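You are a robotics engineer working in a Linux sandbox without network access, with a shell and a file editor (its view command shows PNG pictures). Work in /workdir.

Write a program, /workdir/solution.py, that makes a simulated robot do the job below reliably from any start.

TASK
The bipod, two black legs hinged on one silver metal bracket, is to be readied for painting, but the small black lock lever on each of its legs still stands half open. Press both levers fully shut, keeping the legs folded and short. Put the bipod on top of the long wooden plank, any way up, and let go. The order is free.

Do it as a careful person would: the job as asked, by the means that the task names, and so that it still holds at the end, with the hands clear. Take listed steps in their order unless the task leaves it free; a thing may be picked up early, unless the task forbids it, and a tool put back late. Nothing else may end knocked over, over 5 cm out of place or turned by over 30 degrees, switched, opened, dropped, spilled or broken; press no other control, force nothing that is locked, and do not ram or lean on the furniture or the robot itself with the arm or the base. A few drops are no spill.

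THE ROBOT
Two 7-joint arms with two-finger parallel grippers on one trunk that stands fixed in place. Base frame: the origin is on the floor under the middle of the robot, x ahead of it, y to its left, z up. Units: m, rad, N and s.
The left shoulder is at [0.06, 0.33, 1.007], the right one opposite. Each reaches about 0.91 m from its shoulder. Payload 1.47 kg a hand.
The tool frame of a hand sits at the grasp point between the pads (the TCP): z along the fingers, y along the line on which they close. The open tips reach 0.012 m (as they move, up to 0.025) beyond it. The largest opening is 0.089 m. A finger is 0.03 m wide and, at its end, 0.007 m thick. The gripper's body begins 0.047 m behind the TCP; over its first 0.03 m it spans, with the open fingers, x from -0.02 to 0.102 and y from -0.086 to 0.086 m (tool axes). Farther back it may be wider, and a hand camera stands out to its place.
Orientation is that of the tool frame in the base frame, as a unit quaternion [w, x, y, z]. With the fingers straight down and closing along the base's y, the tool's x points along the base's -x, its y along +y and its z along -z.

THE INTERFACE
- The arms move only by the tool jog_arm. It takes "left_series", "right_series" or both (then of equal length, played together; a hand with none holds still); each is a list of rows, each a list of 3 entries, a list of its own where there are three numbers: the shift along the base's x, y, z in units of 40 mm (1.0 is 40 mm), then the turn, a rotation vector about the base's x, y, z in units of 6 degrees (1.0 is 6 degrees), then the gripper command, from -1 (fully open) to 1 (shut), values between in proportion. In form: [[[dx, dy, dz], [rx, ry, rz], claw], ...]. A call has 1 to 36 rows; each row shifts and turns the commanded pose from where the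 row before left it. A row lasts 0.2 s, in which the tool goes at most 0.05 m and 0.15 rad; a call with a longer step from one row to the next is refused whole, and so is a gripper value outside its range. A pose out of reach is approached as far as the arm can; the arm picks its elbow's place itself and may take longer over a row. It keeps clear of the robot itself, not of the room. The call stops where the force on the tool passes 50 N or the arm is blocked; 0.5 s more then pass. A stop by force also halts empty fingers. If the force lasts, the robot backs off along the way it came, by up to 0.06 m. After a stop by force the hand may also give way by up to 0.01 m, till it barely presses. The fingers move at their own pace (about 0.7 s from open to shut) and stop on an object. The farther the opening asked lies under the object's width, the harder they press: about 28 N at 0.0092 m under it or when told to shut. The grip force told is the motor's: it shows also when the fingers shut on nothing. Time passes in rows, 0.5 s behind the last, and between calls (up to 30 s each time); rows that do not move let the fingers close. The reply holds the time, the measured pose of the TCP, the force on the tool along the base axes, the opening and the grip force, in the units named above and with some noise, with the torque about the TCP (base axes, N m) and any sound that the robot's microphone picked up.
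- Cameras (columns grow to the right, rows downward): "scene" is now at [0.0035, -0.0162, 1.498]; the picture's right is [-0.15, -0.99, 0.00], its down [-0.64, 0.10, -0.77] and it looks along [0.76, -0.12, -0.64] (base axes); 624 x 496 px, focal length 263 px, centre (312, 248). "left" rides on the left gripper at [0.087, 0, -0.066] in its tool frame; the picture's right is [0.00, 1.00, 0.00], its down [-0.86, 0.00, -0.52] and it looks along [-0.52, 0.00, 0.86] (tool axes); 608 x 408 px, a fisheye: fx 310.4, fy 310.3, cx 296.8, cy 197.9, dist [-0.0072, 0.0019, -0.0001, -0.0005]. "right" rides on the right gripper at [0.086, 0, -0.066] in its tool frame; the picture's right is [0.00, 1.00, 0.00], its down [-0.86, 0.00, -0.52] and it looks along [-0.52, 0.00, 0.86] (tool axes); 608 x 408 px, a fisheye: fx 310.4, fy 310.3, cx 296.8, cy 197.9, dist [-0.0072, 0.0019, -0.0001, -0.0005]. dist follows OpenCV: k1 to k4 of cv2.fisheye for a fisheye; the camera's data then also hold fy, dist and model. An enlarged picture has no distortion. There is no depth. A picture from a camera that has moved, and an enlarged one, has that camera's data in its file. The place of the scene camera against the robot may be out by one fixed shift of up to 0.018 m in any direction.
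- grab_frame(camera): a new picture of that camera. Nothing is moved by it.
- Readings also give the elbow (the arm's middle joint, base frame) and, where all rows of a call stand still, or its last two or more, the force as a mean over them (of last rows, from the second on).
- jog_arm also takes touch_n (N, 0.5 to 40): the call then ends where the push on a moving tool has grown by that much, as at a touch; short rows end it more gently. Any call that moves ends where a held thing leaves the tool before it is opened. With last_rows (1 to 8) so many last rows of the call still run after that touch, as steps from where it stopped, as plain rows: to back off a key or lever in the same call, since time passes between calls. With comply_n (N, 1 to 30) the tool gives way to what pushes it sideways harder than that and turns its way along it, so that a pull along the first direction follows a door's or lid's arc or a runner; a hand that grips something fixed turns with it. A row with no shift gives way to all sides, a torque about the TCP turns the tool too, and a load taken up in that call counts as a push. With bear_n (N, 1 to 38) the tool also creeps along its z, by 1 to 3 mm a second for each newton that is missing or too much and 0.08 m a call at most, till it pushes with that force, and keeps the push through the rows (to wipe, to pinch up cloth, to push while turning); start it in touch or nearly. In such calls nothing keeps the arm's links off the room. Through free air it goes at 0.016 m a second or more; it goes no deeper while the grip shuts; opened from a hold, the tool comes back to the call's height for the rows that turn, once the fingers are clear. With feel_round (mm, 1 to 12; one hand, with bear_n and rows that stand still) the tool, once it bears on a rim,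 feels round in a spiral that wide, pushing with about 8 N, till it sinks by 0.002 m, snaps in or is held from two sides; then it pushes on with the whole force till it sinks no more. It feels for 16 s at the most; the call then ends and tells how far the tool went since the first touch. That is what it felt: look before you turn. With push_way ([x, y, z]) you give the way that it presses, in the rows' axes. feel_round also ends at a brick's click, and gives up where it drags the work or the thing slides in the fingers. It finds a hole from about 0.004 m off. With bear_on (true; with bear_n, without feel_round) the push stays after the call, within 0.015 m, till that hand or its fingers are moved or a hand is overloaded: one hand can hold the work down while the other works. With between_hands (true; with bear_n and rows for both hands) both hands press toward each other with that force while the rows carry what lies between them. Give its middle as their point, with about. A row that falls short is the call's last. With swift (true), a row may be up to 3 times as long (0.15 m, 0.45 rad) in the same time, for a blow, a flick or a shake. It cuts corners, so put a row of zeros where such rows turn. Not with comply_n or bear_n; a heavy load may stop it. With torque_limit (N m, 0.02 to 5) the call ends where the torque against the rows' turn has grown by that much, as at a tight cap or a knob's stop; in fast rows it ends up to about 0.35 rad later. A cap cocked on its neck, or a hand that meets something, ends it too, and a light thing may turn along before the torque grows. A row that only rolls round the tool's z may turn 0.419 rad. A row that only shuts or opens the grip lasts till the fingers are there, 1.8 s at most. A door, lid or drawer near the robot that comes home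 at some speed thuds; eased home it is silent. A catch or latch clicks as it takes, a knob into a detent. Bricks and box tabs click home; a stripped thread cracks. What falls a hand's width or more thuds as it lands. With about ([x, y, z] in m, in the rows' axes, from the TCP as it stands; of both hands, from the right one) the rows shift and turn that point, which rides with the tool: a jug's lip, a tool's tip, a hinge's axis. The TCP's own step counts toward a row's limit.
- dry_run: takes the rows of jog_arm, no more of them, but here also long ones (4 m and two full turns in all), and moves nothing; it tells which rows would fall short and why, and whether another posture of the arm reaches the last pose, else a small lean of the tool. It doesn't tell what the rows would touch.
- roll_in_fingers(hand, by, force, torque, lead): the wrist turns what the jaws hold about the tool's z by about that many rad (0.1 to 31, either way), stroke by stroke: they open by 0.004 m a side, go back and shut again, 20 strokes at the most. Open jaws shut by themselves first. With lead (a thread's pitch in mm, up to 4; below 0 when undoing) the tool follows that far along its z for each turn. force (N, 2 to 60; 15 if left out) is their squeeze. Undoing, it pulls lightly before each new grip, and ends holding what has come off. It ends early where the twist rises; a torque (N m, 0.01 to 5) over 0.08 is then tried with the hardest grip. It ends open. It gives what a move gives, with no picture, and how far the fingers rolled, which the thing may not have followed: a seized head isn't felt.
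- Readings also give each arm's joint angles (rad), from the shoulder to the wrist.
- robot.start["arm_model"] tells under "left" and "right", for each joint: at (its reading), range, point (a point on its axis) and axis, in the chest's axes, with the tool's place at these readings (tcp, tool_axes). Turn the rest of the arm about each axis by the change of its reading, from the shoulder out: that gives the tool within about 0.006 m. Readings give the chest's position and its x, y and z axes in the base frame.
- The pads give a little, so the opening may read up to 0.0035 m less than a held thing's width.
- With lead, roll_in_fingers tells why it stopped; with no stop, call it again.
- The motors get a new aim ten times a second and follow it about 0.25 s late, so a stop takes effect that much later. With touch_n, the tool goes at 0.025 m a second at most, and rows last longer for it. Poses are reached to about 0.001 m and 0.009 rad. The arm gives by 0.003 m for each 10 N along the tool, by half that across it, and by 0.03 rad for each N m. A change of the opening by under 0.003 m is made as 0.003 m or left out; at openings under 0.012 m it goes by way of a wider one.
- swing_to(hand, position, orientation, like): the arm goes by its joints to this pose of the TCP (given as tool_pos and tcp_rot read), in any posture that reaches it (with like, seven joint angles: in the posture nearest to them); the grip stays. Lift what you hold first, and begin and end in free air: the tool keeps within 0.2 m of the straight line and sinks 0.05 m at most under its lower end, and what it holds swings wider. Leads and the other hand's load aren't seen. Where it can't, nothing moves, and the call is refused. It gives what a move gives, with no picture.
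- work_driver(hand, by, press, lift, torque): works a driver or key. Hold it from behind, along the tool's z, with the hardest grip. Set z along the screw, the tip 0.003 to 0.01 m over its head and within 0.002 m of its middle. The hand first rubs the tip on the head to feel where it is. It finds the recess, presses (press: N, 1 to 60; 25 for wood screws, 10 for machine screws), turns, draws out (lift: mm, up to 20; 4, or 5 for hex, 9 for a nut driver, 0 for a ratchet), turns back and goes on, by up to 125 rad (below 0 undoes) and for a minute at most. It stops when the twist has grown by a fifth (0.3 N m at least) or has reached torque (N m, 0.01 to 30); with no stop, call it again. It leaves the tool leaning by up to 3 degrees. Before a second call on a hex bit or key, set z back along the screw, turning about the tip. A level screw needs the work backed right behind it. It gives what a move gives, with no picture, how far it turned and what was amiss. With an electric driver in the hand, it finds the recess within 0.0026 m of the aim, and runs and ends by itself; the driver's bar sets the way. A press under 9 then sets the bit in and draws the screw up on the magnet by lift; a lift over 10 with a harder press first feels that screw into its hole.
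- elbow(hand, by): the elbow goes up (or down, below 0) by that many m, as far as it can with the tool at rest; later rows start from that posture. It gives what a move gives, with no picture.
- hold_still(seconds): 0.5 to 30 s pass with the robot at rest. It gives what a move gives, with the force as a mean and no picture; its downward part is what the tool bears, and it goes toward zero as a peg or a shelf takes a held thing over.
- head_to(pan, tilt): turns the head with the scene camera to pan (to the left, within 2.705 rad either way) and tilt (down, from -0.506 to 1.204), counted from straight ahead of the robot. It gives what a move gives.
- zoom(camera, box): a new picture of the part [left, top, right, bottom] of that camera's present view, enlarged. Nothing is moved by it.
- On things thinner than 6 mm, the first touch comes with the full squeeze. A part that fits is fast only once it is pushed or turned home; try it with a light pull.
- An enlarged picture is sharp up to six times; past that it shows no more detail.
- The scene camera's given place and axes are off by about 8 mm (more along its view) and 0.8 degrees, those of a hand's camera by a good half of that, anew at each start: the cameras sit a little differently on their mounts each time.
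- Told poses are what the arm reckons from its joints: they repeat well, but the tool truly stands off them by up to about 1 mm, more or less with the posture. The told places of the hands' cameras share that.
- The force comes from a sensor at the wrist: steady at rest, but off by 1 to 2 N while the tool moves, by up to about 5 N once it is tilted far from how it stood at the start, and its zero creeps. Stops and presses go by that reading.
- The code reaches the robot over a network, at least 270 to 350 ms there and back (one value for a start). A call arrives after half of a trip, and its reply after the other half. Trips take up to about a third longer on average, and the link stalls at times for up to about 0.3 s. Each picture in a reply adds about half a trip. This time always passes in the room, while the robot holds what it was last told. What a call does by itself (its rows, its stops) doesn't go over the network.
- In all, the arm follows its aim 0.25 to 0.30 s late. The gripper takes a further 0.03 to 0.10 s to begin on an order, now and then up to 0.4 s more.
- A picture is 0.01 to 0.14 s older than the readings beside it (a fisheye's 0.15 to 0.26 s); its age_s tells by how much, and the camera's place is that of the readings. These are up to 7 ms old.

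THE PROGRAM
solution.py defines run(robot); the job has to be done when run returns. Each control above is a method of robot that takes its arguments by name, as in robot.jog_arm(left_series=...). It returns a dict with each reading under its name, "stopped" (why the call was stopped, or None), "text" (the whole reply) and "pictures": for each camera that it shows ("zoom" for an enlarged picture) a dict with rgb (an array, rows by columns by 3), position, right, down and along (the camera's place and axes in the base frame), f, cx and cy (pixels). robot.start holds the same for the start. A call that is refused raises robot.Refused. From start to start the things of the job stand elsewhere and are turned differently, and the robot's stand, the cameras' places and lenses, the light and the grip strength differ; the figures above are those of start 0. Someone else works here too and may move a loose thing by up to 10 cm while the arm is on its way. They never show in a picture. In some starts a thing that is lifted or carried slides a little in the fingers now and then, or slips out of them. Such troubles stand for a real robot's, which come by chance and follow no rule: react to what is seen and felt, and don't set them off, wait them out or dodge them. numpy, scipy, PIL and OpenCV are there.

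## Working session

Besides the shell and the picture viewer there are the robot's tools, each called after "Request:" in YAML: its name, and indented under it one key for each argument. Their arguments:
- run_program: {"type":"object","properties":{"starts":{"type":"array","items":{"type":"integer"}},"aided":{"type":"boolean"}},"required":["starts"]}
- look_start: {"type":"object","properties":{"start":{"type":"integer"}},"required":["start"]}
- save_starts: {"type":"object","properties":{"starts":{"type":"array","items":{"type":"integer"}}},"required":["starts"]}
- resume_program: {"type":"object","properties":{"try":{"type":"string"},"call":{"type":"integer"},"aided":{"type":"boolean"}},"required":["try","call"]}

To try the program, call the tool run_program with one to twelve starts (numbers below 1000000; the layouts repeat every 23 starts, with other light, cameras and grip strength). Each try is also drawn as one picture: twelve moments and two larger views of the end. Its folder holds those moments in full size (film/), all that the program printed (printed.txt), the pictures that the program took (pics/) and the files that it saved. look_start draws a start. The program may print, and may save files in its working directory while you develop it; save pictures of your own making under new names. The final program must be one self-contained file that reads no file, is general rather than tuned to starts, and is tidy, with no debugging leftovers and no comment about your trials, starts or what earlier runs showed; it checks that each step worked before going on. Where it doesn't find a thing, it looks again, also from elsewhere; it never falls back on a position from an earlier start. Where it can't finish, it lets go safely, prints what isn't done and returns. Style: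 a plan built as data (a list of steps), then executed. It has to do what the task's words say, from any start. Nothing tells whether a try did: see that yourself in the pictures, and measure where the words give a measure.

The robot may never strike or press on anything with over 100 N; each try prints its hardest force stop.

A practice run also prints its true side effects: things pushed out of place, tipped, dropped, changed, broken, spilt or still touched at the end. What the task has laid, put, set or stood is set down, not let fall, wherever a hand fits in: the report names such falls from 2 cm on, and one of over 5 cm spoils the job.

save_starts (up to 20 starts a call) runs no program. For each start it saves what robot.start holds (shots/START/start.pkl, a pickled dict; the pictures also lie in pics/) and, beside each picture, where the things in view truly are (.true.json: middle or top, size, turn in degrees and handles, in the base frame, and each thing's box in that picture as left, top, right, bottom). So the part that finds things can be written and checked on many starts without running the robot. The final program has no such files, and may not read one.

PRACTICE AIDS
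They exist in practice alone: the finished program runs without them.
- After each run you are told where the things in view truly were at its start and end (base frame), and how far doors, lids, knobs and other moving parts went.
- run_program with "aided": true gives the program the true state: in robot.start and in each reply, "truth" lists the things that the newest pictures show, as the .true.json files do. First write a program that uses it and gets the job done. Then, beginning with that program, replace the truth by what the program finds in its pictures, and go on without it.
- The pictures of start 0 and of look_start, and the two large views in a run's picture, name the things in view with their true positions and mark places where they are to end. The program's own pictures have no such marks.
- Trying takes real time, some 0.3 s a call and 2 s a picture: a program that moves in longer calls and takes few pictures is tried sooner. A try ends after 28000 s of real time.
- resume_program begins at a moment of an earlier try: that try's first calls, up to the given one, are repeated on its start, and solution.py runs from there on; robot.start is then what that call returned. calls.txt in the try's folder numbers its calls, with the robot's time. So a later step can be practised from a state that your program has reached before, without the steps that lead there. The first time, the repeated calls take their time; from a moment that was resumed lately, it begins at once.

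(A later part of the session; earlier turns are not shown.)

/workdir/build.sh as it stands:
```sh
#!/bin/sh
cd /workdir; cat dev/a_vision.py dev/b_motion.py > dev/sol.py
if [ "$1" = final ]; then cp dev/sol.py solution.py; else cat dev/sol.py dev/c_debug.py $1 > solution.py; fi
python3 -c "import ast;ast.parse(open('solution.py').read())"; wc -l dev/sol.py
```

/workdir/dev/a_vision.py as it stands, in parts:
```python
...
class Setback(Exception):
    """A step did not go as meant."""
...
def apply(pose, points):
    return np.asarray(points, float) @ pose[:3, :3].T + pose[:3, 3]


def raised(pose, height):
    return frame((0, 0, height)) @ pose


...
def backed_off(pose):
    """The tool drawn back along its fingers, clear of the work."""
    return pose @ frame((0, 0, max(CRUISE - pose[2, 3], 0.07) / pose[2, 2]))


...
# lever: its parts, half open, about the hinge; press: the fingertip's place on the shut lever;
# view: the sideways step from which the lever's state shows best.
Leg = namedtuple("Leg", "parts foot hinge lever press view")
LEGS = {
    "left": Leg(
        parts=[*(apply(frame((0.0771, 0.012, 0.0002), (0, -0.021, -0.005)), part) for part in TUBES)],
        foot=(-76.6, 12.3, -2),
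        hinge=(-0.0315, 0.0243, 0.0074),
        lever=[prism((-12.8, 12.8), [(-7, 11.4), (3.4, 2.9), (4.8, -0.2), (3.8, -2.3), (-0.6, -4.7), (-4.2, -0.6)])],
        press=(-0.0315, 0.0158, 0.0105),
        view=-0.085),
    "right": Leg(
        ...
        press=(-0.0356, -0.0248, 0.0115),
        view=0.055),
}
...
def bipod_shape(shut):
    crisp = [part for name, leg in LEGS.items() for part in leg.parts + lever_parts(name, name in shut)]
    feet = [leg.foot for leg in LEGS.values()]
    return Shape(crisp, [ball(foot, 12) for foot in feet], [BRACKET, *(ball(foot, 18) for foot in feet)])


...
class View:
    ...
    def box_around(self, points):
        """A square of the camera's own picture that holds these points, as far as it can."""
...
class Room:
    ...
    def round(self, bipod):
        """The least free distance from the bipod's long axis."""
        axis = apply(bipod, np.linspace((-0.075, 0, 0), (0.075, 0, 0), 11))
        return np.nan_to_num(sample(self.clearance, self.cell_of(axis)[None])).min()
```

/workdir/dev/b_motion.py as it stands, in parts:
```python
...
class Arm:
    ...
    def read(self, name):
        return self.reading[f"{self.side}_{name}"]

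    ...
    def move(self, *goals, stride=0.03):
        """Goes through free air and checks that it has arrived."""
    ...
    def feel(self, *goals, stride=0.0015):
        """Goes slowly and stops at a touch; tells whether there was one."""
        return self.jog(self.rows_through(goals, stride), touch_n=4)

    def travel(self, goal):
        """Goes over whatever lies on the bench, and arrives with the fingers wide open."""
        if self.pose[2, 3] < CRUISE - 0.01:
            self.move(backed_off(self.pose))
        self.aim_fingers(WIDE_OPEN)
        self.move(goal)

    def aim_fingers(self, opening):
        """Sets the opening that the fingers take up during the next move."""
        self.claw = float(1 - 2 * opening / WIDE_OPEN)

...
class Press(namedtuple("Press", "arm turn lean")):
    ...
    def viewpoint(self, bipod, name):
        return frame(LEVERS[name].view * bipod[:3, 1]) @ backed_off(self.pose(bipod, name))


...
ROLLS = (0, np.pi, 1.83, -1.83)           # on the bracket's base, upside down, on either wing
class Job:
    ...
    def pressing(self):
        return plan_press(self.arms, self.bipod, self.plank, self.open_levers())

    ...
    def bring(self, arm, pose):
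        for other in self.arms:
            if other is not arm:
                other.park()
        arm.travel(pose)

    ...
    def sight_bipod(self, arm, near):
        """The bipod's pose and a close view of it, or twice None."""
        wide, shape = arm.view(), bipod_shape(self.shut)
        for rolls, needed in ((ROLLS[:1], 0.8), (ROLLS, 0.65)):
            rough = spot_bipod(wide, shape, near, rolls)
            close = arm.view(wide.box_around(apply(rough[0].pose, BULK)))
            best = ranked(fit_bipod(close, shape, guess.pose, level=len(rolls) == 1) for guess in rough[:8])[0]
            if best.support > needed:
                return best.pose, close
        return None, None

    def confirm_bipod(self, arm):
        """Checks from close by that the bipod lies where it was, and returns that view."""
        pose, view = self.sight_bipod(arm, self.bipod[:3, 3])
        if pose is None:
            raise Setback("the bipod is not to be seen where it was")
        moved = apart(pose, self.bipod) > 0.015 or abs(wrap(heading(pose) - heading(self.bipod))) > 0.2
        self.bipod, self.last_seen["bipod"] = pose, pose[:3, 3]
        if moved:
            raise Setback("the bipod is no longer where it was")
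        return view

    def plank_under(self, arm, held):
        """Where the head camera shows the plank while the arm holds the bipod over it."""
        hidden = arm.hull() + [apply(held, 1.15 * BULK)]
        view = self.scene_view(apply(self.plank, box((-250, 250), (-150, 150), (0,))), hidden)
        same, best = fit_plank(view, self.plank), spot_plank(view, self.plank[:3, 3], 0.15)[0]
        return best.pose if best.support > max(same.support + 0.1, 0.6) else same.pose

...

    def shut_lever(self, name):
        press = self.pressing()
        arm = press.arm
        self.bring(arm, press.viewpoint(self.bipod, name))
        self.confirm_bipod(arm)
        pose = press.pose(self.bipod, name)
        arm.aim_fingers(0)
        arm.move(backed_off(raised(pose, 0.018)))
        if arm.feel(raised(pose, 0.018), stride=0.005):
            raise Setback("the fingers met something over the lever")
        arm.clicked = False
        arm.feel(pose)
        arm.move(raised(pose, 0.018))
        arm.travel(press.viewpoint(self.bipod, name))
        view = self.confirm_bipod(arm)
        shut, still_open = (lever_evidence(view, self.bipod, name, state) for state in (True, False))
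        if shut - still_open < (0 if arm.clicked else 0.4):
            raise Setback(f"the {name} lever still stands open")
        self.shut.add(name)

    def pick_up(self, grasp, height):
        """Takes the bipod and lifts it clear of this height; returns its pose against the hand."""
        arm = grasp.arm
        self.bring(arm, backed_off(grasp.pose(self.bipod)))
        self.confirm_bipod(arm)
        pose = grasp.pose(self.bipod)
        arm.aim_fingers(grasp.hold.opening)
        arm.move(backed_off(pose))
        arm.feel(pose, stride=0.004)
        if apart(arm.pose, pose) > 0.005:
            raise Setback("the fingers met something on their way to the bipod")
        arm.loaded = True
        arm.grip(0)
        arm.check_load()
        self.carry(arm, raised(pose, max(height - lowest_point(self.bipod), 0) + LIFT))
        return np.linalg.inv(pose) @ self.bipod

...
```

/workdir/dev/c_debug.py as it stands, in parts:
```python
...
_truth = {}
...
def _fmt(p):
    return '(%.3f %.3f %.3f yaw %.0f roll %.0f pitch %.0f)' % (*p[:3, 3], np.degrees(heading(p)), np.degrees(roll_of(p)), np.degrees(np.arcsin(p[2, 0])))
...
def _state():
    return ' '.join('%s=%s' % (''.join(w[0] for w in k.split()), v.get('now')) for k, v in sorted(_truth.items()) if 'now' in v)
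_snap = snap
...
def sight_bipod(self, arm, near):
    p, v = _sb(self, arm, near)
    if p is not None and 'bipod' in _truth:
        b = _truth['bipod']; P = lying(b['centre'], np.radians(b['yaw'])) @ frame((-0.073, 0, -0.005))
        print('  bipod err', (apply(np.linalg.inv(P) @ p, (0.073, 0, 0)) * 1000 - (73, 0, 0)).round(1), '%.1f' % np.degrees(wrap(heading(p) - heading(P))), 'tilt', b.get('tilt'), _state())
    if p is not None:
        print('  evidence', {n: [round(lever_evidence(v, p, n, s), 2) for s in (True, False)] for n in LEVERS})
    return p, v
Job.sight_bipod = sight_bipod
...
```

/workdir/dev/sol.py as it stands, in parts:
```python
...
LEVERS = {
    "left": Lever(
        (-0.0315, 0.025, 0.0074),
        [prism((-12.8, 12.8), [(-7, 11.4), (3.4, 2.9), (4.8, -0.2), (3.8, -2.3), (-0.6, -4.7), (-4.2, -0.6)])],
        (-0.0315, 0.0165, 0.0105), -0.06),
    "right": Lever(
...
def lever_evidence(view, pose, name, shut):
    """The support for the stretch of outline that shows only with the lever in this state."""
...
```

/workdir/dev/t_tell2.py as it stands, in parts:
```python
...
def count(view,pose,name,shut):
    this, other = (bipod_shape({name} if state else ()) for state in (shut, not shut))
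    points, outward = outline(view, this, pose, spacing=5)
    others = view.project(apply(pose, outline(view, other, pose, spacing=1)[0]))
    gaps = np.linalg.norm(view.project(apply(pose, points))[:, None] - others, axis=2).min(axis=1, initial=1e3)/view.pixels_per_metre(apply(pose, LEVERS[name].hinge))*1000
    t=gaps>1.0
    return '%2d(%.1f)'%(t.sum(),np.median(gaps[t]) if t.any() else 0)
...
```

```bash
cd /workdir && python3 - <<'E'
p='dev/a_vision.py'; s=open(p).read()
def rep(a,b):
    global s
    assert s.count(a)==1,(s.count(a),a)
    s=s.replace(a,b)
rep('''# view: the sideways step from which the lever's state shows best.
Leg = namedtuple("Leg", "parts foot hinge lever press view")''','''# view: the sideways step from which the lever's state shows best; mismatch: the least (mm2) that
# an open lever differs there from a shut one.
Leg = namedtuple("Leg", "parts foot hinge lever press view mismatch")''')
rep("view=-0.085),","view=-0.085, mismatch=11),")
rep("view=0.055),","view=0.055, mismatch=50),")
open(p,'w').write(s)

p='dev/b_motion.py'; s=open(p).read()
s=s.replace('LEVERS','LEGS')
rep('''        """The bipod's pose and a close view of it, or twice None."""
        wide, shape = arm.view(), bipod_shape(self.shut)
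        for rolls, needed in ((ROLLS[:1], 0.8), (ROLLS, 0.65)):''','''        """The bipod's pose, or None, and the camera's whole view."""
        wide, shape = arm.view(), bipod_shape(self.shut)
        for rolls, needed in ((ROLLS[:1], 0.75), (ROLLS, 0.65)):''')
rep('''                return best.pose, close
        return None, None
''','''                return best.pose, wide
        return None, wide
''')
rep('''        """Checks from close by that the bipod lies where it was, and returns that view."""''','''        """Checks from close by that the bipod lies where it was; returns the camera's view."""''')
rep('''    def plank_under(''','''    def sight_lock(self, arm, name):
        """The bipod's pose as this leg's lock tells it, and a close view of the lock."""
        wide = self.confirm_bipod(arm)
        close = arm.view(wide.box_around(apply(self.bipod, LEGS[name].parts[1])))
        return fit_leg(close, self.bipod, name).pose, close

    def plank_under(''')
old=s[s.index('    def shut_lever'):s.index('    def pick_up')]
rep(old,'''    def shut_lever(self, name):
        press = self.pressing()
        arm = press.arm
        self.bring(arm, backed_off(press.pose(self.bipod, name)))
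        pose = press.pose(self.sight_lock(arm, name)[0], name)
        arm.aim_fingers(0)
        arm.move(backed_off(raised(pose, 0.018)))
        if arm.feel(raised(pose, 0.018), stride=0.005):
            raise Setback("the fingers met something over the lever")
        arm.clicked = False
        arm.feel(pose)
        arm.move(raised(pose, 0.018))
        arm.travel(press.viewpoint(self.bipod, name))
        pose, view = self.sight_lock(arm, name)
        if lever_mismatch(view, pose, name) > LEGS[name].mismatch * (1 if arm.clicked else 0.3):
            raise Setback(f"the {name} lever still stands open")
        self.shut.add(name)

''')
open(p,'w').write(s)

p='dev/c_debug.py'; s=open(p).read()
rep('''for k, v in sorted(_truth.items()) if 'now' in v)''','''for k, v in sorted(_truth.items()) if 'now' in v and 'leg' in k)''')
rep('''    if p is not None:
        print('  evidence', {n: [round(lever_evidence(v, p, n, s), 2) for s in (True, False)] for n in LEVERS})
''','')
s+='''_lm = lever_mismatch
def lever_mismatch(v, p, n):
    r = _lm(v, p, n); print('  mismatch', n, '%.1f' % r); return r
_fl = fit_leg
def fit_leg(v, b, n):
    r = _fl(v, b, n); t = _truth.get(n + ' leg lock lever')
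    e = (apply(np.linalg.inv(r.pose), t['pivot']) - LEGS[n].hinge) * 1000 if t else np.zeros(3)
    print('  leg', n, '%.2f' % r.support, 'moved', ((apply(np.linalg.inv(b) @ r.pose, LEGS[n].hinge) - LEGS[n].hinge) * 1000).round(1), 'true pivot off', e.round(1)); return r
_ps = plan_shift
def plan_shift(arms, bipod, plank, room, levers):
    cv2.imwrite('room_%d.png' % int(arms[0].reading['time'] + arms[1].reading['time']), (room.clearance * 2000).clip(0, 255).astype(np.uint8))
    r = _ps(arms, bipod, plank, room, levers); print('  shift', r and _fmt(r[1]), levers); return r
'''
open(p,'w').write(s)
E
./build.sh
```

```text
1022 dev/sol.py
```

Request:
run_program:
  starts: [1,3,4,6]
  aided: true

```text
start 1: the program ran to its end; ended at 141 s after 87 calls; force stops 0; side effects: none; picture: runs/007_start1/film.png
truly, at the start (base frame, m): left leg lock lever middle [0.856, 0.171, 0.825], turned to 45.0 degrees (shut 0.0, open 80.0); right leg lock lever middle [0.845, 0.21, 0.833], turned to 45.0 degrees (shut 0.0, open 80.0); bipod middle [0.751, 0.153, 0.82], turned -158.0 degrees; length of timber middle [0.641, 0.0, 0.819], turned 180.0 degrees; spare rubber foot middle [0.785, 0.475, 0.808], turned -50.0 degrees; spare rubber foot middle [0.8, 0.435, 0.808], turned -90.0 degrees; right bipod leg middle [0.811, 0.192, 0.817], turned to -0.1 degrees (shut 0.0, open 90.0)
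truly, at the end (base frame, m): left leg lock lever middle [0.674, -0.022, 0.86], turned to -0.0 degrees (shut 0.0, open 80.0); right leg lock lever middle [0.678, 0.015, 0.866], turned to -0.0 degrees (shut 0.0, open 80.0); bipod middle [0.57, -0.001, 0.859], turned 180.0 degrees; length of timber middle [0.641, 0.0, 0.819], turned 180.0 degrees; vice screw bar middle [0.41, 0.92, 0.846], turned to 0.0 degrees (shut 0.0, open 200.0)
truly, parts that move: left leg lock lever turns from 0 (shut) to 80 (open) degrees: 45 at the start, 0 to 45 on the way, -0 at the end; right leg lock lever turns from 0 (shut) to 80 (open) degrees: 45 at the start, -0 to 45 on the way, -0 at the end; right bipod leg turns from 0 (shut) to 90 (open) degrees: -0.1 at the start, -3 to -0.1 on the way, -2.4 at the end; gold pivot screw turns from 0 (shut) to 1720 (open) degrees: -0 at the start, -0 to -0 on the way, -0 at the end; right inner leg tube slides from 0 (shut) to 85 (open) mm: -0 at the start, -0 to -0 on the way, -0 at the end; vice screw bar turns from 0 (shut) to 200 (open) degrees: 0 at the start, 0 to 0 on the way, 0 at the end; left bipod leg turns from 0 (shut) to 90 (open) degrees: -0.1 at the start, -3 to -0.1 on the way, -3 at the end; left inner leg tube slides from 0 (shut) to 85 (open) mm: -0 at the start, -0 to -0 on the way, 0 at the end
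815 yaw -160 roll -0 pitch 0)
   fits [0.87, 0.66, 0.35, 0.33, 0.24, 0.23] (0.745 0.281 0.815 yaw -160 roll -0 pitch 0)
  bipod err [-0.4 -0.9 -0.9] -0.4 tilt 2 lbl=-2.6 lilt=0.0 llll=0.0 rbl=-1.9 rilt=-0.0 rlll=-0.0
    t104 l 2 rows -> (0.733 0.276 0.925 yaw 20 lean -0) w 0.0556 F [-0.3, 0.0, -0.1] q [0.1, 0.8, -0.1, 1.0, 0.1, 1.4, 0.4]  
    t109 l 25 rows -> (0.733 0.277 0.828 yaw 20 lean 0) w 0.0556 F [-0.1, 0.4, -0.4] q [0.1, 0.9, -0.1, 1.2, 0.1, 1.1, 0.4]  
    t111 l 1 rows -> (0.733 0.277 0.828 yaw 20 lean 0) w 0.0367 F [-0.3, 0.1, -0.2] q [0.1, 0.9, -0.1, 1.2, 0.1, 1.1, 0.4]  
    t113 l 4 rows -> (0.732 0.277 0.876 yaw 20 lean 0) w 0.0367 F [-0.3, 0.0, -1.8] q [0.1, 0.8, -0.1, 1.1, 0.1, 1.2, 0.4]  
    t117 l 16 rows -> (0.631 -0.001 0.878 yaw -0 lean -0) w 0.0367 F [-0.2, 0.1, -1.8] q [0.5, 0.7, 0.0, 1.2, -0.0, 1.2, 0.5]  
   fits [1.0, 1.0, 0.62, 0.62] (0.643 0.000 0.838 yaw -0 roll 0 pitch -0)
  plank under (0.643 0.000 0.838 yaw -0 roll 0 pitch -0) [0.641, 0.0, 0.819] 180.0 lbl=-3.0 lilt=0.0 llll=-0.0 rbl=-3.0 rilt=0.0 rlll=-0.0
    t121 l 37 rows -> (0.631 -0.001 0.866 yaw -0 lean 0) w 0.0367 F [-0.2, 0.1, 0.3] q [0.5, 0.8, 0.0, 1.2, -0.0, 1.1, 0.5] stopped in row 12 (left hand): the force on the tool changed by as much as was asked; the  
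    t122 l 1 rows -> (0.631 -0.001 0.866 yaw -0 lean -0) w 0.0569 F [-0.2, 0.2, 0.1] q [0.5, 0.8, 0.0, 1.2, -0.0, 1.2, 0.5]  
    t124 l 4 rows -> (0.631 -0.001 0.936 yaw -0 lean -0) w 0.0569 F [-0.2, -0.1, -0.5] q [0.5, 0.7, 0.0, 1.1, -0.0, 1.3, 0.5]  
Step: find the plank
    t126 l 9 rows -> (0.614 0.017 1.158 yaw -29 lean 30) w 0.0888 F [-0.2, 0.3, -0.5] q [0.4, 0.2, 0.1, 1.5, -0.0, 0.9, 0.0]  
   fits [1.0, 1.0, 0.68, 0.68] (0.643 0.001 0.838 yaw -0 roll -0 pitch -0)
  plank (0.643 0.001 0.838 yaw -0 roll -0 pitch -0) [0.641, 0.0, 0.819] 180.0 head fix [ 0.007 -0.012 -0.006]
Step: find the bipod
    t135 r 22 rows -> (0.630 -0.008 0.999 yaw 29 lean 20) w 0.0888 F [0.3, -1.6, 1.2] q [0.3, 0.4, 0.3, 1.6, -0.2, 0.8, 0.1]  
   fits [0.8, 0.5, 0.39, 0.34, 0.33, 0.22] (0.643 -0.002 0.853 yaw 180 roll -0 pitch 0)
   fits [0.82, 0.62, 0.45, 0.43, 0.37, 0.24] (0.642 -0.003 0.853 yaw 180 roll -0 pitch 0)
  bipod err [ 0.7  1.8 -1.1] -0.3 tilt 2 lbl=-3.0 lilt=0.0 llll=-0.0 rbl=-2.4 rilt=-0.0 rlll=-0.0
Step: take the hands away
    t138 r 5 rows -> (0.543 -0.057 1.051 yaw 29 lean 20) w 0.0888 F [0.3, -1.4, 0.8] q [0.2, -0.0, 0.3, 1.9, 0.0, 0.9, -0.0]  
Done: both levers are shut and the bipod lies on the plank.

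start 3: the program ran to its end; ended at 145 s after 83 calls; force stops 0; side effects: none; picture: runs/007_start3/film.png
truly, at the start (base frame, m): bipod middle [0.84, 0.209, 0.82], turned 46.0 degrees; length of timber middle [0.634, 0.014, 0.819], turned -174.0 degrees; spare rubber foot middle [0.75, 0.435, 0.808], turned -90.0 degrees; spare rubber foot middle [0.735, 0.475, 0.808], turned -50.0 degrees; left swivel foot middle [0.726, 0.111, 0.813], turned to -7.7 degrees (shut -32.0, open 32.0); left bipod leg middle [0.785, 0.17, 0.814], turned to -0.1 degrees (shut 0.0, open 90.0); right swivel foot middle [0.744, 0.088, 0.815], turned to 26.5 degrees (shut -32.0, open 32.0); marker pen middle [0.73, 0.62, 0.809], turned -78.0 degrees; right bipod leg middle [0.8, 0.15, 0.817], turned to -0.1 degrees (shut 0.0, open 90.0)
truly, at the end (base frame, m): left leg lock lever middle [0.598, 0.029, 0.861], turned to -0.0 degrees (shut 0.0, open 80.0); right leg lock lever middle [0.598, -0.008, 0.866], turned to 0.0 degrees (shut 0.0, open 80.0); bipod middle [0.704, 0.02, 0.859], turned 6.0 degrees; length of timber middle [0.634, 0.014, 0.819], turned -174.0 degrees; vice jaw middle [0.449, 0.92, 0.864], slid to 0.0 (shut 0.0, open 0.08)
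truly, parts that move: left swivel foot turns from -32 (shut) to 32 (open) degrees: -7.7 at the start, -14.9 to -7.7 on the way, -14.7 at the end; left bipod leg turns from 0 (shut) to 90 (open) degrees: -0.1 at the start, -3 to -0.1 on the way, -3 at the end; right swivel foot turns from -32 (shut) to 32 (open) degrees: 26.5 at the start, 20.2 to 26.5 on the way, 20.2 at the end; right bipod leg turns from 0 (shut) to 90 (open) degrees: -0.1 at the start, -3 to -0.1 on the way, -3 at the end; silver pivot screw turns from 0 (shut) to 1720 (open) degrees: 1620 at the start, 1620 to 1620 on the way, 1620 at the end; vice jaw slides from 0 (shut) to 80 (open) mm: 0 at the start, 0 to 0 on the way, 0 at the end; left leg lock lever turns from 0 (shut) to 80 (open) degrees: 45 at the start, -0 to 45 on the way, -0 at the end; right leg lock lever turns from 0 (shut) to 80 (open) degrees: 45 at the start, 0 to 45 on the way, 0 at the end
0.3] (0.690 0.233 0.815 yaw 45 roll -0 pitch 0)
   fits [0.9, 0.45, 0.44, 0.42, 0.37, 0.35] (0.690 0.232 0.815 yaw 45 roll -0 pitch 0)
  bipod err [-0.5 -0.7 -1.1] 0.1 tilt 2 lbl=-3.0 lilt=-0.0 llll=-0.0 rbl=-3.0 rilt=0.0 rlll=0.1
    t112 l 2 rows -> (0.699 0.242 0.925 yaw 45 lean 0) w 0.0556 F [-0.2, -0.2, -0.1] q [0.2, 0.7, -0.2, 1.2, 0.1, 1.3, 0.9]  
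    t118 l 25 rows -> (0.699 0.242 0.828 yaw 45 lean -0) w 0.0556 F [0.0, -0.3, -0.2] q [0.2, 0.7, -0.1, 1.4, 0.1, 1.0, 0.9]  
    t120 l 1 rows -> (0.699 0.242 0.828 yaw 45 lean -0) w 0.0369 F [0.2, 0.0, -0.1] q [0.2, 0.7, -0.1, 1.4, 0.1, 1.0, 0.9]  
    t122 l 4 rows -> (0.699 0.242 0.877 yaw 45 lean -0) w 0.0369 F [-0.1, -0.1, -1.4] q [0.2, 0.7, -0.1, 1.3, 0.1, 1.1, 0.9]  
    t126 l 13 rows -> (0.643 0.013 0.877 yaw 7 lean 0) w 0.0369 F [0.1, -0.3, -1.7] q [0.5, 0.8, 0.0, 1.2, -0.0, 1.2, 0.6]  
   fits [1.0, 1.0, 0.7, 0.7] (0.631 0.012 0.838 yaw 6 roll 0 pitch -0)
  plank under (0.631 0.012 0.838 yaw 6 roll 0 pitch -0) [0.634, 0.014, 0.819] -174.0 lbl=-3.0 lilt=0.0 llll=-0.0 rbl=-3.0 rilt=0.0 rlll=0.0
    t130 l 36 rows -> (0.644 0.013 0.866 yaw 7 lean -0) w 0.0369 F [-0.2, 0.1, -0.1] q [0.5, 0.8, 0.0, 1.2, -0.0, 1.2, 0.6] stopped in row 10 (left hand): the force on the tool changed by as much as was asked; the  
    t131 l 1 rows -> (0.644 0.013 0.866 yaw 7 lean -0) w 0.0567 F [-0.1, -0.5, -0.3] q [0.5, 0.8, 0.0, 1.2, -0.0, 1.2, 0.6]  
    t133 l 4 rows -> (0.644 0.013 0.936 yaw 7 lean 0) w 0.0567 F [-0.2, -0.6, -0.2] q [0.5, 0.7, 0.0, 1.1, -0.0, 1.3, 0.6]  
Step: find the plank
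    t136 l 9 rows -> (0.649 0.001 1.159 yaw -29 lean 20) w 0.0889 F [0.3, -0.2, 0.0] q [0.4, 0.5, 0.1, 0.9, -0.1, 1.4, 0.0]  
   fits [1.0, 1.0, 0.68, 0.68] (0.631 0.012 0.838 yaw 6 roll 0 pitch -0)
  plank (0.631 0.012 0.838 yaw 6 roll 0 pitch -0) [0.634, 0.014, 0.819] -174.0 head fix [-0.01   0.001 -0.01 ]
Step: find the bipod
    t140 l 7 rows -> (0.618 0.019 0.996 yaw -29 lean 20) w 0.0889 F [-0.5, 0.0, 0.0] q [0.4, 0.3, 0.1, 1.7, -0.1, 0.8, 0.0]  
   fits [0.81, 0.5, 0.43, 0.42, 0.34, 0.32] (0.631 0.011 0.853 yaw 6 roll -0 pitch 0)
   fits [0.96, 0.46, 0.46, 0.46, 0.46, 0.41] (0.630 0.011 0.853 yaw 6 roll -0 pitch 0)
  bipod err [-1.1 -1.1 -1.2] 0.3 tilt 2 lbl=-3.0 lilt=0.0 llll=-0.0 rbl=-3.0 rilt=-0.0 rlll=0.0
Step: take the hands away
    t143 l 5 rows -> (0.530 0.068 1.050 yaw -29 lean 20) w 0.0889 F [-0.1, 0.0, -0.3] q [0.4, -0.1, 0.1, 2.0, 0.0, 0.9, -0.0]  
Done: both levers are shut and the bipod lies on the plank.

start 4: the program ran to its end; ended at 112 s after 70 calls; force stops 0; side effects: none; picture: runs/007_start4/film.png
truly, at the start (base frame, m): left leg lock lever middle [0.826, 0.358, 0.825], turned to 45.0 degrees (shut 0.0, open 80.0); right leg lock lever middle [0.83, 0.399, 0.833], turned to 45.0 degrees (shut 0.0, open 80.0); bipod middle [0.722, 0.381, 0.82], turned -179.0 degrees; length of timber middle [0.674, -0.015, 0.819], turned -179.0 degrees; spare rubber foot middle [0.735, 0.525, 0.808], turned -50.0 degrees; spare rubber foot middle [0.75, 0.485, 0.808], turned -90.0 degrees; right bipod leg middle [0.792, 0.394, 0.817], turned to -0.1 degrees (shut 0.0, open 90.0); left bipod leg middle [0.788, 0.369, 0.814], turned to -0.1 degrees (shut 0.0, open 90.0); marker pen middle [0.73, 0.67, 0.809], turned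 -78.0 degrees
truly, at the end (base frame, m): left leg lock lever middle [0.706, -0.035, 0.861], turned to -0.0 degrees (shut 0.0, open 80.0); right leg lock lever middle [0.71, 0.002, 0.866], turned to -0.0 degrees (shut 0.0, open 80.0); bipod middle [0.602, -0.016, 0.859], turned -179.0 degrees; length of timber middle [0.674, -0.015, 0.819], turned -179.0 degrees
truly, parts that move: left leg lock lever turns from 0 (shut) to 80 (open) degrees: 45 at the start, -0 to 45 on the way, -0 at the end; right leg lock lever turns from 0 (shut) to 80 (open) degrees: 45 at the start, -0 to 45 on the way, -0 at the end; right bipod leg turns from 0 (shut) to 90 (open) degrees: -0.1 at the start, -3 to -0 on the way, -3 at the end; left bipod leg turns from 0 (shut) to 90 (open) degrees: -0.1 at the start, -3 to -0.1 on the way, -3 at the end; gold pivot screw turns from 0 (shut) to 1720 (open) degrees: -0 at the start, -0 to -0 on the way, -0 at the end; silver pivot screw turns from 0 (shut) to 1720 (open) degrees: 1620 at the start, 1620 to 1620 on the way, 1620 at the end; left inner leg tube slides from 0 (shut) to 85 (open) mm: -0 at the start, -0 to -0 on the way, -0 at the end; lock-on button slides from 0 (shut) to 3 (open) mm: -0 at the start, -0 to -0 on the way, -0 at the end
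  bipod err [ 0.2 -0.2  0.1] 0.7 tilt 0 lbl=-0.1 lilt=0.0 llll=-0.0 rbl=-0.1 rilt=-0.0 rlll=-0.0
    t73 l 2 rows -> (0.754 0.381 0.925 yaw 2 lean 15) w 0.0559 F [0.1, 0.8, -0.1] q [-0.0, 0.6, -0.0, 1.4, 0.0, 0.9, -0.1]  
    t79 l 25 rows -> (0.780 0.380 0.833 yaw 2 lean 15) w 0.0559 F [-0.1, 0.8, 0.1] q [-0.1, 0.8, -0.0, 1.3, 0.1, 0.8, -0.1]  
    t80 l 1 rows -> (0.780 0.381 0.834 yaw 2 lean 15) w 0.0372 F [-0.4, 1.0, 2.1] q [-0.1, 0.8, -0.0, 1.3, 0.1, 0.8, -0.1]  
    t82 l 4 rows -> (0.779 0.381 0.878 yaw 1 lean 15) w 0.0372 F [0.0, 0.7, -1.0] q [-0.0, 0.8, -0.0, 1.3, 0.0, 0.8, -0.1]  
    t87 l 22 rows -> (0.661 -0.014 0.881 yaw 1 lean 15) w 0.0372 F [0.2, 0.9, -1.4] q [0.6, 0.7, -0.1, 1.4, -0.1, 0.9, 0.7]  
   fits [1.0, 1.0, 0.61, 0.61] (0.674 -0.014 0.838 yaw 1 roll 0 pitch -0)
  plank under (0.675 -0.014 0.838 yaw 1 roll 0 pitch -0) [0.674, -0.015, 0.819] -179.0 lbl=-3.0 lilt=0.0 llll=-0.0 rbl=-3.0 rilt=0.0 rlll=-0.0
    t91 l 37 rows -> (0.662 -0.015 0.871 yaw 1 lean 15) w 0.0372 F [-0.1, 0.4, -0.1] q [0.6, 0.7, -0.1, 1.4, -0.1, 0.8, 0.7] stopped in row 10 (left hand): the force on the tool changed by as much as was asked; the  
    t93 l 1 rows -> (0.662 -0.015 0.871 yaw 1 lean 15) w 0.0574 F [0.0, 0.7, -0.3] q [0.6, 0.7, -0.1, 1.4, -0.1, 0.8, 0.7]  
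    t94 l 4 rows -> (0.643 -0.014 0.941 yaw 1 lean 15) w 0.0574 F [0.0, 0.6, -0.4] q [0.6, 0.6, -0.1, 1.4, -0.1, 1.0, 0.7]  
Step: find the plank
    t96 l 6 rows -> (0.557 0.037 1.050 yaw 1 lean 15) w 0.0889 F [0.0, 0.2, -0.3] q [0.6, 0.2, -0.0, 1.7, -0.2, 1.1, 0.7]  
    t104 r 22 rows -> (0.645 -0.029 1.157 yaw 27 lean 30) w 0.0889 F [0.1, 0.1, -0.4] q [0.2, 0.3, 0.3, 1.4, -0.1, 1.0, 0.1]  
   fits [1.0, 1.0, 0.68, 0.68] (0.671 -0.015 0.838 yaw 1 roll 0 pitch 0)
  plank (0.671 -0.015 0.838 yaw 1 roll 0 pitch 0) [0.674, -0.015, 0.819] -179.0 head fix [-0.014 -0.015  0.019]
Step: find the bipod
    t107 r 7 rows -> (0.662 -0.022 0.998 yaw 27 lean 20) w 0.0889 F [0.1, 0.0, 0.1] q [0.2, 0.5, 0.3, 1.5, -0.2, 0.9, 0.1]  
   fits [0.75, 0.53, 0.32, 0.31, 0.28, 0.26] (0.673 -0.014 0.853 yaw -179 roll -0 pitch 0)
   fits [0.8, 0.69, 0.44, 0.44, 0.35, 0.34] (0.673 -0.015 0.853 yaw -179 roll -0 pitch 0)
  bipod err [ 2.1  0.5 -1. ] 0.1 tilt 2 lbl=-3.0 lilt=-0.0 llll=-0.0 rbl=-3.0 rilt=0.0 rlll=-0.0
Step: take the hands away
    t110 r 5 rows -> (0.572 -0.067 1.051 yaw 27 lean 20) w 0.0889 F [0.1, 0.2, 0.2] q [0.2, 0.1, 0.3, 1.8, -0.0, 0.9, 0.0]  
Done: both levers are shut and the bipod lies on the plank.

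start 6: the program ran to its end; ended at 153 s after 87 calls; force stops 0; side effects: none; picture: runs/007_start6/film.png
truly, at the start (base frame, m): left leg lock lever middle [0.757, 0.14, 0.825], turned to 45.0 degrees (shut 0.0, open 80.0); right leg lock lever middle [0.789, 0.115, 0.833], turned to 45.0 degrees (shut 0.0, open 80.0); bipod middle [0.832, 0.216, 0.82], turned 58.0 degrees; length of timber middle [0.654, -0.008, 0.819], turned -20.0 degrees
truly, at the end (base frame, m): left leg lock lever middle [0.674, -0.038, 0.861], turned to 0.0 degrees (shut 0.0, open 80.0); right leg lock lever middle [0.691, -0.005, 0.866], turned to -0.0 degrees (shut 0.0, open 80.0); bipod middle [0.583, 0.017, 0.859], turned 160.0 degrees; length of timber middle [0.654, -0.008, 0.819], turned -20.0 degrees; vice screw bar middle [0.41, 0.92, 0.846], turned to 0.0 degrees (shut 0.0, open 200.0)
truly, parts that move: left leg lock lever turns from 0 (shut) to 80 (open) degrees: 45 at the start, 0 to 45 on the way, 0 at the end; right leg lock lever turns from 0 (shut) to 80 (open) degrees: 45 at the start, -0 to 45 on the way, -0 at the end; vice screw bar turns from 0 (shut) to 200 (open) degrees: 0 at the start, 0 to 0 on the way, 0 at the end; right swivel foot turns from -32 (shut) to 32 (open) degrees: 26.5 at the start, 19.3 to 26.5 on the way, 19.4 at the end; left swivel foot turns from -32 (shut) to 32 (open) degrees: -7.7 at the start, -12.8 to -7.7 on the way, -12.8 at the end; right inner leg tube slides from 0 (shut) to 85 (open) mm: -0 at the start, -0 to -0 on the way, 0 at the end; left inner leg tube slides from 0 (shut) to 85 (open) mm: -0 at the start, -0 to -0 on the way, 0 at the end; right bipod leg turns from 0 (shut) to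 90 (open) degrees: -0.1 at the start, -3 to -0 on the way, -3 at the end
6] -0.0 tilt 0 lbl=-0.1 lilt=0.0 llll=0.1 rbl=-0.1 rilt=0.0 rlll=-0.0
    t115 l 2 rows -> (0.698 0.236 0.924 yaw -122 lean 0) w 0.0559 F [-0.1, 0.0, 0.0] q [-0.2, 0.7, 0.5, 1.2, -0.4, 1.3, -1.8]  
    t121 l 24 rows -> (0.698 0.236 0.833 yaw -122 lean -1) w 0.0559 F [0.1, 0.1, 0.1] q [-0.2, 0.8, 0.5, 1.4, -0.4, 1.1, -1.8]  
    t122 l 1 rows -> (0.699 0.236 0.834 yaw -122 lean -0) w 0.0372 F [-0.1, 0.3, 2.2] q [-0.2, 0.8, 0.5, 1.4, -0.4, 1.1, -1.8]  
    t124 l 4 rows -> (0.698 0.236 0.876 yaw -122 lean -0) w 0.0372 F [0.0, 0.0, -1.4] q [-0.2, 0.7, 0.5, 1.3, -0.4, 1.2, -1.8]  
    t129 l 19 rows -> (0.640 -0.003 0.876 yaw -20 lean 0) w 0.0367 F [-0.2, 0.1, -1.4] q [0.4, 0.8, 0.2, 1.2, -0.2, 1.2, 0.3]  
   fits [0.99, 0.99, 0.7, 0.7] (0.654 -0.008 0.838 yaw 160 roll 0 pitch -0)
  plank under (0.654 -0.008 0.838 yaw 160 roll 0 pitch 0) [0.654, -0.008, 0.819] -20.0 lbl=-3.0 lilt=0.0 llll=0.0 rbl=-3.0 rilt=0.0 rlll=-0.0
    t132 l 36 rows -> (0.641 -0.003 0.872 yaw -20 lean 0) w 0.0367 F [-0.7, 0.0, 0.7] q [0.4, 0.8, 0.2, 1.1, -0.2, 1.2, 0.3] stopped in row 6 (left hand): the force on the tool changed by as much as was asked; the c 
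    t133 l 1 rows -> (0.641 -0.003 0.872 yaw -20 lean -0) w 0.0569 F [-0.3, -0.1, 0.3] q [0.4, 0.8, 0.2, 1.1, -0.2, 1.2, 0.3]  
    t135 l 4 rows -> (0.641 -0.003 0.942 yaw -20 lean 0) w 0.0571 F [-0.1, 0.1, 0.0] q [0.4, 0.8, 0.2, 1.0, -0.2, 1.4, 0.2]  
Step: find the plank
    t137 l 6 rows -> (0.554 0.047 1.050 yaw -20 lean 0) w 0.0888 F [0.1, 0.2, 0.2] q [0.3, 0.3, 0.2, 1.4, -0.1, 1.4, 0.2]  
    t144 r 22 rows -> (0.626 -0.023 1.157 yaw 29 lean 30) w 0.0888 F [0.1, -0.1, -0.6] q [0.2, 0.2, 0.3, 1.5, -0.1, 1.0, 0.1]  
   fits [0.99, 0.99, 0.68, 0.68] (0.653 -0.007 0.838 yaw 160 roll -0 pitch 0)
  plank (0.653 -0.007 0.838 yaw 160 roll -0 pitch 0) [0.654, -0.008, 0.819] -20.0 head fix [0.003 0.018 0.004]
Step: find the bipod
    t148 r 7 rows -> (0.640 -0.015 0.998 yaw 28 lean 20) w 0.0888 F [-0.4, -0.4, -0.5] q [0.2, 0.4, 0.3, 1.6, -0.2, 0.8, 0.1]  
   fits [0.77, 0.43, 0.4, 0.39, 0.23, 0.17] (0.652 -0.007 0.853 yaw 160 roll -0 pitch 0)
   fits [0.86, 0.55, 0.54, 0.51, 0.36, 0.29] (0.652 -0.008 0.853 yaw 160 roll -1 pitch 0)
  bipod err [-0.2 -0.4 -1.1] 0.1 tilt 2 lbl=-3.0 lilt=0.0 llll=0.0 rbl=-3.0 rilt=0.0 rlll=-0.0
Step: take the hands away
    t151 r 5 rows -> (0.552 -0.063 1.050 yaw 28 lean 20) w 0.0888 F [-0.3, 0.0, -0.1] q [0.2, 0.0, 0.3, 1.9, -0.0, 0.9, 0.0]  
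Done: both levers are shut and the bipod lies on the plank.
```

```bash
cd /workdir && for n in 1 3 4 6; do echo "=== $n"; grep -E 'Step|Setback|leg |mismatch|shift|grasp|bipod err|hear' runs/007_start$n/printed.txt | sed -e 's/ q \[[^]]*\]//' -e 's/stopped in row \([0-9]*\).*the  /stop\1 /' -e 's/lilt=[^ ]* //; s/rilt=[^ ]* //' | cut -c1-150; done; ls runs/007_start1
```

```text
=== 1
Step: gauge the hand cameras
Step: find the plank
Step: find the bipod
  bipod err [-1.  -0.3  0.1] 0.4 tilt 0 lbl=-0.1 llll=45.0 rbl=-0.1 rlll=45.0
Step: bring the levers within reach
  shift (0.744 0.282 0.815 yaw -158 roll 0 pitch -0) ['left', 'right']
  grasp left 0 180 25 height 0.8380000000000001
  bipod err [-1.1 -0.7  0.2] 0.5 tilt 0 lbl=-0.1 llll=45.0 rbl=-0.1 rlll=45.0
Setback: the left arm was stopped in row 8 (left hand): the held thing left the tool; the commanded pose is now the measured one
Step: find the plank
Step: find the bipod
  bipod err [-1.  -0.7 -1.1] -0.2 tilt 2 lbl=-2.6 llll=45.0 rbl=-1.9 rlll=45.0
Step: shut the left lever
  bipod err [-0.6 -1.4 -1. ] -0.3 tilt 2 lbl=-2.6 llll=45.0 rbl=-1.9 rlll=45.0
  leg left 0.62 moved [-0.4 -0.3  0. ] true pivot off [ 1.3  0.9 -1.2]
    t74 l 12 rows -> (0.781 0.278 0.853 yaw 20 lean 15) w 0.0000 F [0.2, 0.0, -0.5]  ['heard: click']
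  bipod err [ 0.  -1.3 -1.1] -0.5 tilt 2 lbl=-2.6 llll=0.0 rbl=-1.9 rlll=45.0
  leg left 0.88 moved [-0.2 -0.4 -0.1] true pivot off [ 0.4  0.4 -0.3]
  mismatch left 0.0
Step: shut the right lever
  bipod err [-0.1 -1.3 -1. ] -0.3 tilt 2 lbl=-2.6 llll=0.0 rbl=-1.9 rlll=45.0
  leg right 0.96 moved [ 0.1  0.4 -0.3] true pivot off [0.5 1.1 1.5]
    t92 l 12 rows -> (0.771 0.316 0.856 yaw 20 lean 15) w 0.0000 F [-0.7, 0.4, 3.3]  ['heard: click']
  bipod err [-0.5 -0.9 -0.9] -0.3 tilt 2 lbl=-2.6 llll=0.0 rbl=-1.9 rlll=-0.0
  leg right 0.96 moved [0.5 0.1 0.3] true pivot off [0.6 1.3 1. ]
  mismatch right 0.9
Step: lay the bipod on the plank
  grasp left 0 180 0 height 0.8380000000000001
  bipod err [-0.4 -0.9 -0.9] -0.4 tilt 2 lbl=-2.6 llll=0.0 rbl=-1.9 rlll=-0.0
Step: find the plank
Step: find the bipod
  bipod err [ 0.7  1.8 -1.1] -0.3 tilt 2 lbl=-3.0 llll=-0.0 rbl=-2.4 rlll=-0.0
Step: take the hands away
=== 3
Step: gauge the hand cameras
Step: find the plank
Step: find the bipod
  bipod err [-1.5 -0.7  0.1] -0.2 tilt 0 lbl=-0.1 llll=45.0 rbl=-0.1 rlll=45.0
Step: bring the levers within reach
  shift (0.689 0.230 0.815 yaw 46 roll 1 pitch -0) ['left', 'right']
  grasp left 0 0 35 height 0.8380000000000001
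  bipod err [-0.7 -1.   0.2] 0.0 tilt 0 lbl=-0.1 llll=45.0 rbl=-0.1 rlll=45.0
Step: find the bipod
  bipod err [-2.  -0.9 -1.1] -0.3 tilt 2 lbl=-3.0 llll=45.0 rbl=-3.0 rlll=45.0
Step: shut the left lever
  bipod err [-0.4 -1.2 -1.2] -0.6 tilt 2 lbl=-3.0 llll=45.0 rbl=-3.0 rlll=45.0
  leg left 0.88 moved [-0.3 -1.   0.1] true pivot off [1.  1.6 0.7]
    t83 l 13 rows -> (0.664 0.225 0.850 yaw 45 lean -0) w 0.0000 F [-0.3, 0.0, 0.3]  ['heard: click']
  bipod err [-0.1 -0.6 -1.3] 0.5 tilt 2 lbl=-3.0 llll=-0.0 rbl=-3.0 rlll=45.0
  leg left 0.99 moved [-0.7 -0.7 -0. ] true pivot off [0.2 1.1 0.4]
  mismatch left 0.0
Step: shut the right lever
  bipod err [-0.9 -1.4 -1.1] 0.2 tilt 2 lbl=-3.0 llll=-0.0 rbl=-3.0 rlll=45.0
  leg right 0.89 moved [ 0.4  0.6 -0.2] true pivot off [-0.5  1.9  1.3]
    t101 l 12 rows -> (0.689 0.196 0.851 yaw 45 lean 0) w 0.0000 F [-0.1, 0.0, -0.1]  ['heard: click']
  bipod err [-0.5 -0.7 -1.1] -0.2 tilt 2 lbl=-3.0 llll=-0.0 rbl=-3.0 rlll=0.1
  leg right 0.98 moved [0.2 0.1 0.1] true pivot off [-0.   2.   1.1]
  mismatch right 0.0
Step: lay the bipod on the plank
  grasp left 0 0 0 height 0.8380000000000001
  bipod err [-0.5 -0.7 -1.1] 0.1 tilt 2 lbl=-3.0 llll=-0.0 rbl=-3.0 rlll=0.1
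Step: find the plank
Step: find the bipod
  bipod err [-1.1 -1.1 -1.2] 0.3 tilt 2 lbl=-3.0 llll=-0.0 rbl=-3.0 rlll=0.0
Step: take the hands away
=== 4
Step: gauge the hand cameras
Step: find the plank
Step: find the bipod
  bipod err [1.  0.3 0.1] 0.2 tilt 0 lbl=-0.1 llll=45.0 rbl=-0.1 rlll=45.0
Step: shut the left lever
  bipod err [ 0.5 -0.3  0.2] 0.1 tilt 0 lbl=-0.1 llll=45.0 rbl=-0.1 rlll=45.0
  leg left 0.41 moved [0.2 1.6 0. ] true pivot off [0.3 1.4 0.2]
    t41 l 12 rows -> (0.823 0.366 0.855 yaw 1 lean 25) w 0.0000 F [0.4, 0.4, 0.7]  ['heard: click']
  bipod err [ 0.2  0.1 -0. ] -0.0 tilt 0 lbl=-0.1 llll=-0.0 rbl=-0.0 rlll=45.0
  leg left 1.00 moved [ 0.2  1.1 -0.2] true pivot off [ 0.4  1.4 -1. ]
  mismatch left 0.0
Step: shut the right lever
  bipod err [0.6 0.2 0.1] 0.0 tilt 0 lbl=-0.1 llll=-0.0 rbl=-0.0 rlll=45.0
  leg right 0.91 moved [-0.  -0.3 -0.1] true pivot off [-0.2  1.7 -0.3]
    t60 l 12 rows -> (0.825 0.408 0.857 yaw 1 lean 25) w 0.0000 F [0.3, 0.8, 1.0]  ['heard: click']
  bipod err [-0.3  0.4  7.5] 0.1 tilt 0 lbl=-0.1 llll=-0.0 rbl=-0.1 rlll=-0.0
  leg right 0.95 moved [ 0.7 -0.5 -0.3] true pivot off [-0.1  1.2 -7.2]
  mismatch right 6.4
Step: lay the bipod on the plank
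  grasp left 0 180 15 height 0.8380000000000001
  bipod err [ 0.2 -0.2  0.1] 0.7 tilt 0 lbl=-0.1 llll=-0.0 rbl=-0.1 rlll=-0.0
Step: find the plank
Step: find the bipod
  bipod err [ 2.1  0.5 -1. ] 0.1 tilt 2 lbl=-3.0 llll=-0.0 rbl=-3.0 rlll=-0.0
Step: take the hands away
=== 6
Step: gauge the hand cameras
Step: find the plank
Step: find the bipod
  bipod err [-0.6  1.3  0.1] 0.5 tilt 0 lbl=-0.1 llll=45.0 rbl=-0.1 rlll=45.0
Step: bring the levers within reach
  shift (0.692 0.229 0.815 yaw 59 roll 1 pitch -0) ['left', 'right']
  grasp left 1 -90 15 height 0.8380000000000001
  bipod err [0.2 1.9 0.1] 0.6 tilt 0 lbl=-0.1 llll=45.0 rbl=-0.1 rlll=45.0
Step: find the bipod
  bipod err [-0.2  1.8  0.1] 0.7 tilt 0 lbl=-0.1 llll=45.0 rbl=-0.1 rlll=45.0
Step: shut the left lever
  bipod err [-0.4  1.1  0.3] 0.7 tilt 0 lbl=-0.1 llll=45.0 rbl=-0.1 rlll=45.0
  leg left 0.69 moved [0.  0.8 0. ] true pivot off [ 1.2 -0.3  0.2]
    t77 l 13 rows -> (0.662 0.206 0.853 yaw 58 lean 15) w 0.0000 F [0.4, -0.2, 0.0]  ['heard: click']
  bipod err [-0.3  0.6  0.1] 0.4 tilt 0 lbl=-0.1 llll=0.1 rbl=-0.0 rlll=45.0
  leg left 0.99 moved [ 0.4  0.6 -0.2] true pivot off [ 0.7  0.  -0.9]
  mismatch left 0.0
Step: shut the right lever
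  bipod err [0.8 0.7 0.2] 0.4 tilt 0 lbl=-0.1 llll=0.1 rbl=-0.0 rlll=45.0
  leg right 0.92 moved [-0.6 -0.4 -0.1] true pivot off [ 0.2  0.1 -0.3]
    t96 l 13 rows -> (0.701 0.188 0.853 yaw 58 lean 0) w 0.0000 F [1.7, -0.3, 2.6]  ['heard: click']
  bipod err [3.9 0.7 3.5] -0.7 tilt 0 lbl=-0.1 llll=0.1 rbl=-0.1 rlll=-0.0
  leg right 0.87 moved [-0.4 -0.7 -0.3] true pivot off [-3.7 -0.6 -8.6]
  mismatch right 10.8
Step: lay the bipod on the plank
  grasp left 0 180 0 height 0.8380000000000001
  bipod err [-0.3  0.9  3.6] -0.0 tilt 0 lbl=-0.1 llll=0.1 rbl=-0.1 rlll=-0.0
Step: find the plank
Step: find the bipod
  bipod err [-0.2 -0.4 -1.1] 0.1 tilt 2 lbl=-3.0 llll=0.0 rbl=-3.0 rlll=-0.0
Step: take the hands away
calls.txt
film
film.png
pics
printed.txt
room_46.png
solution.py
```

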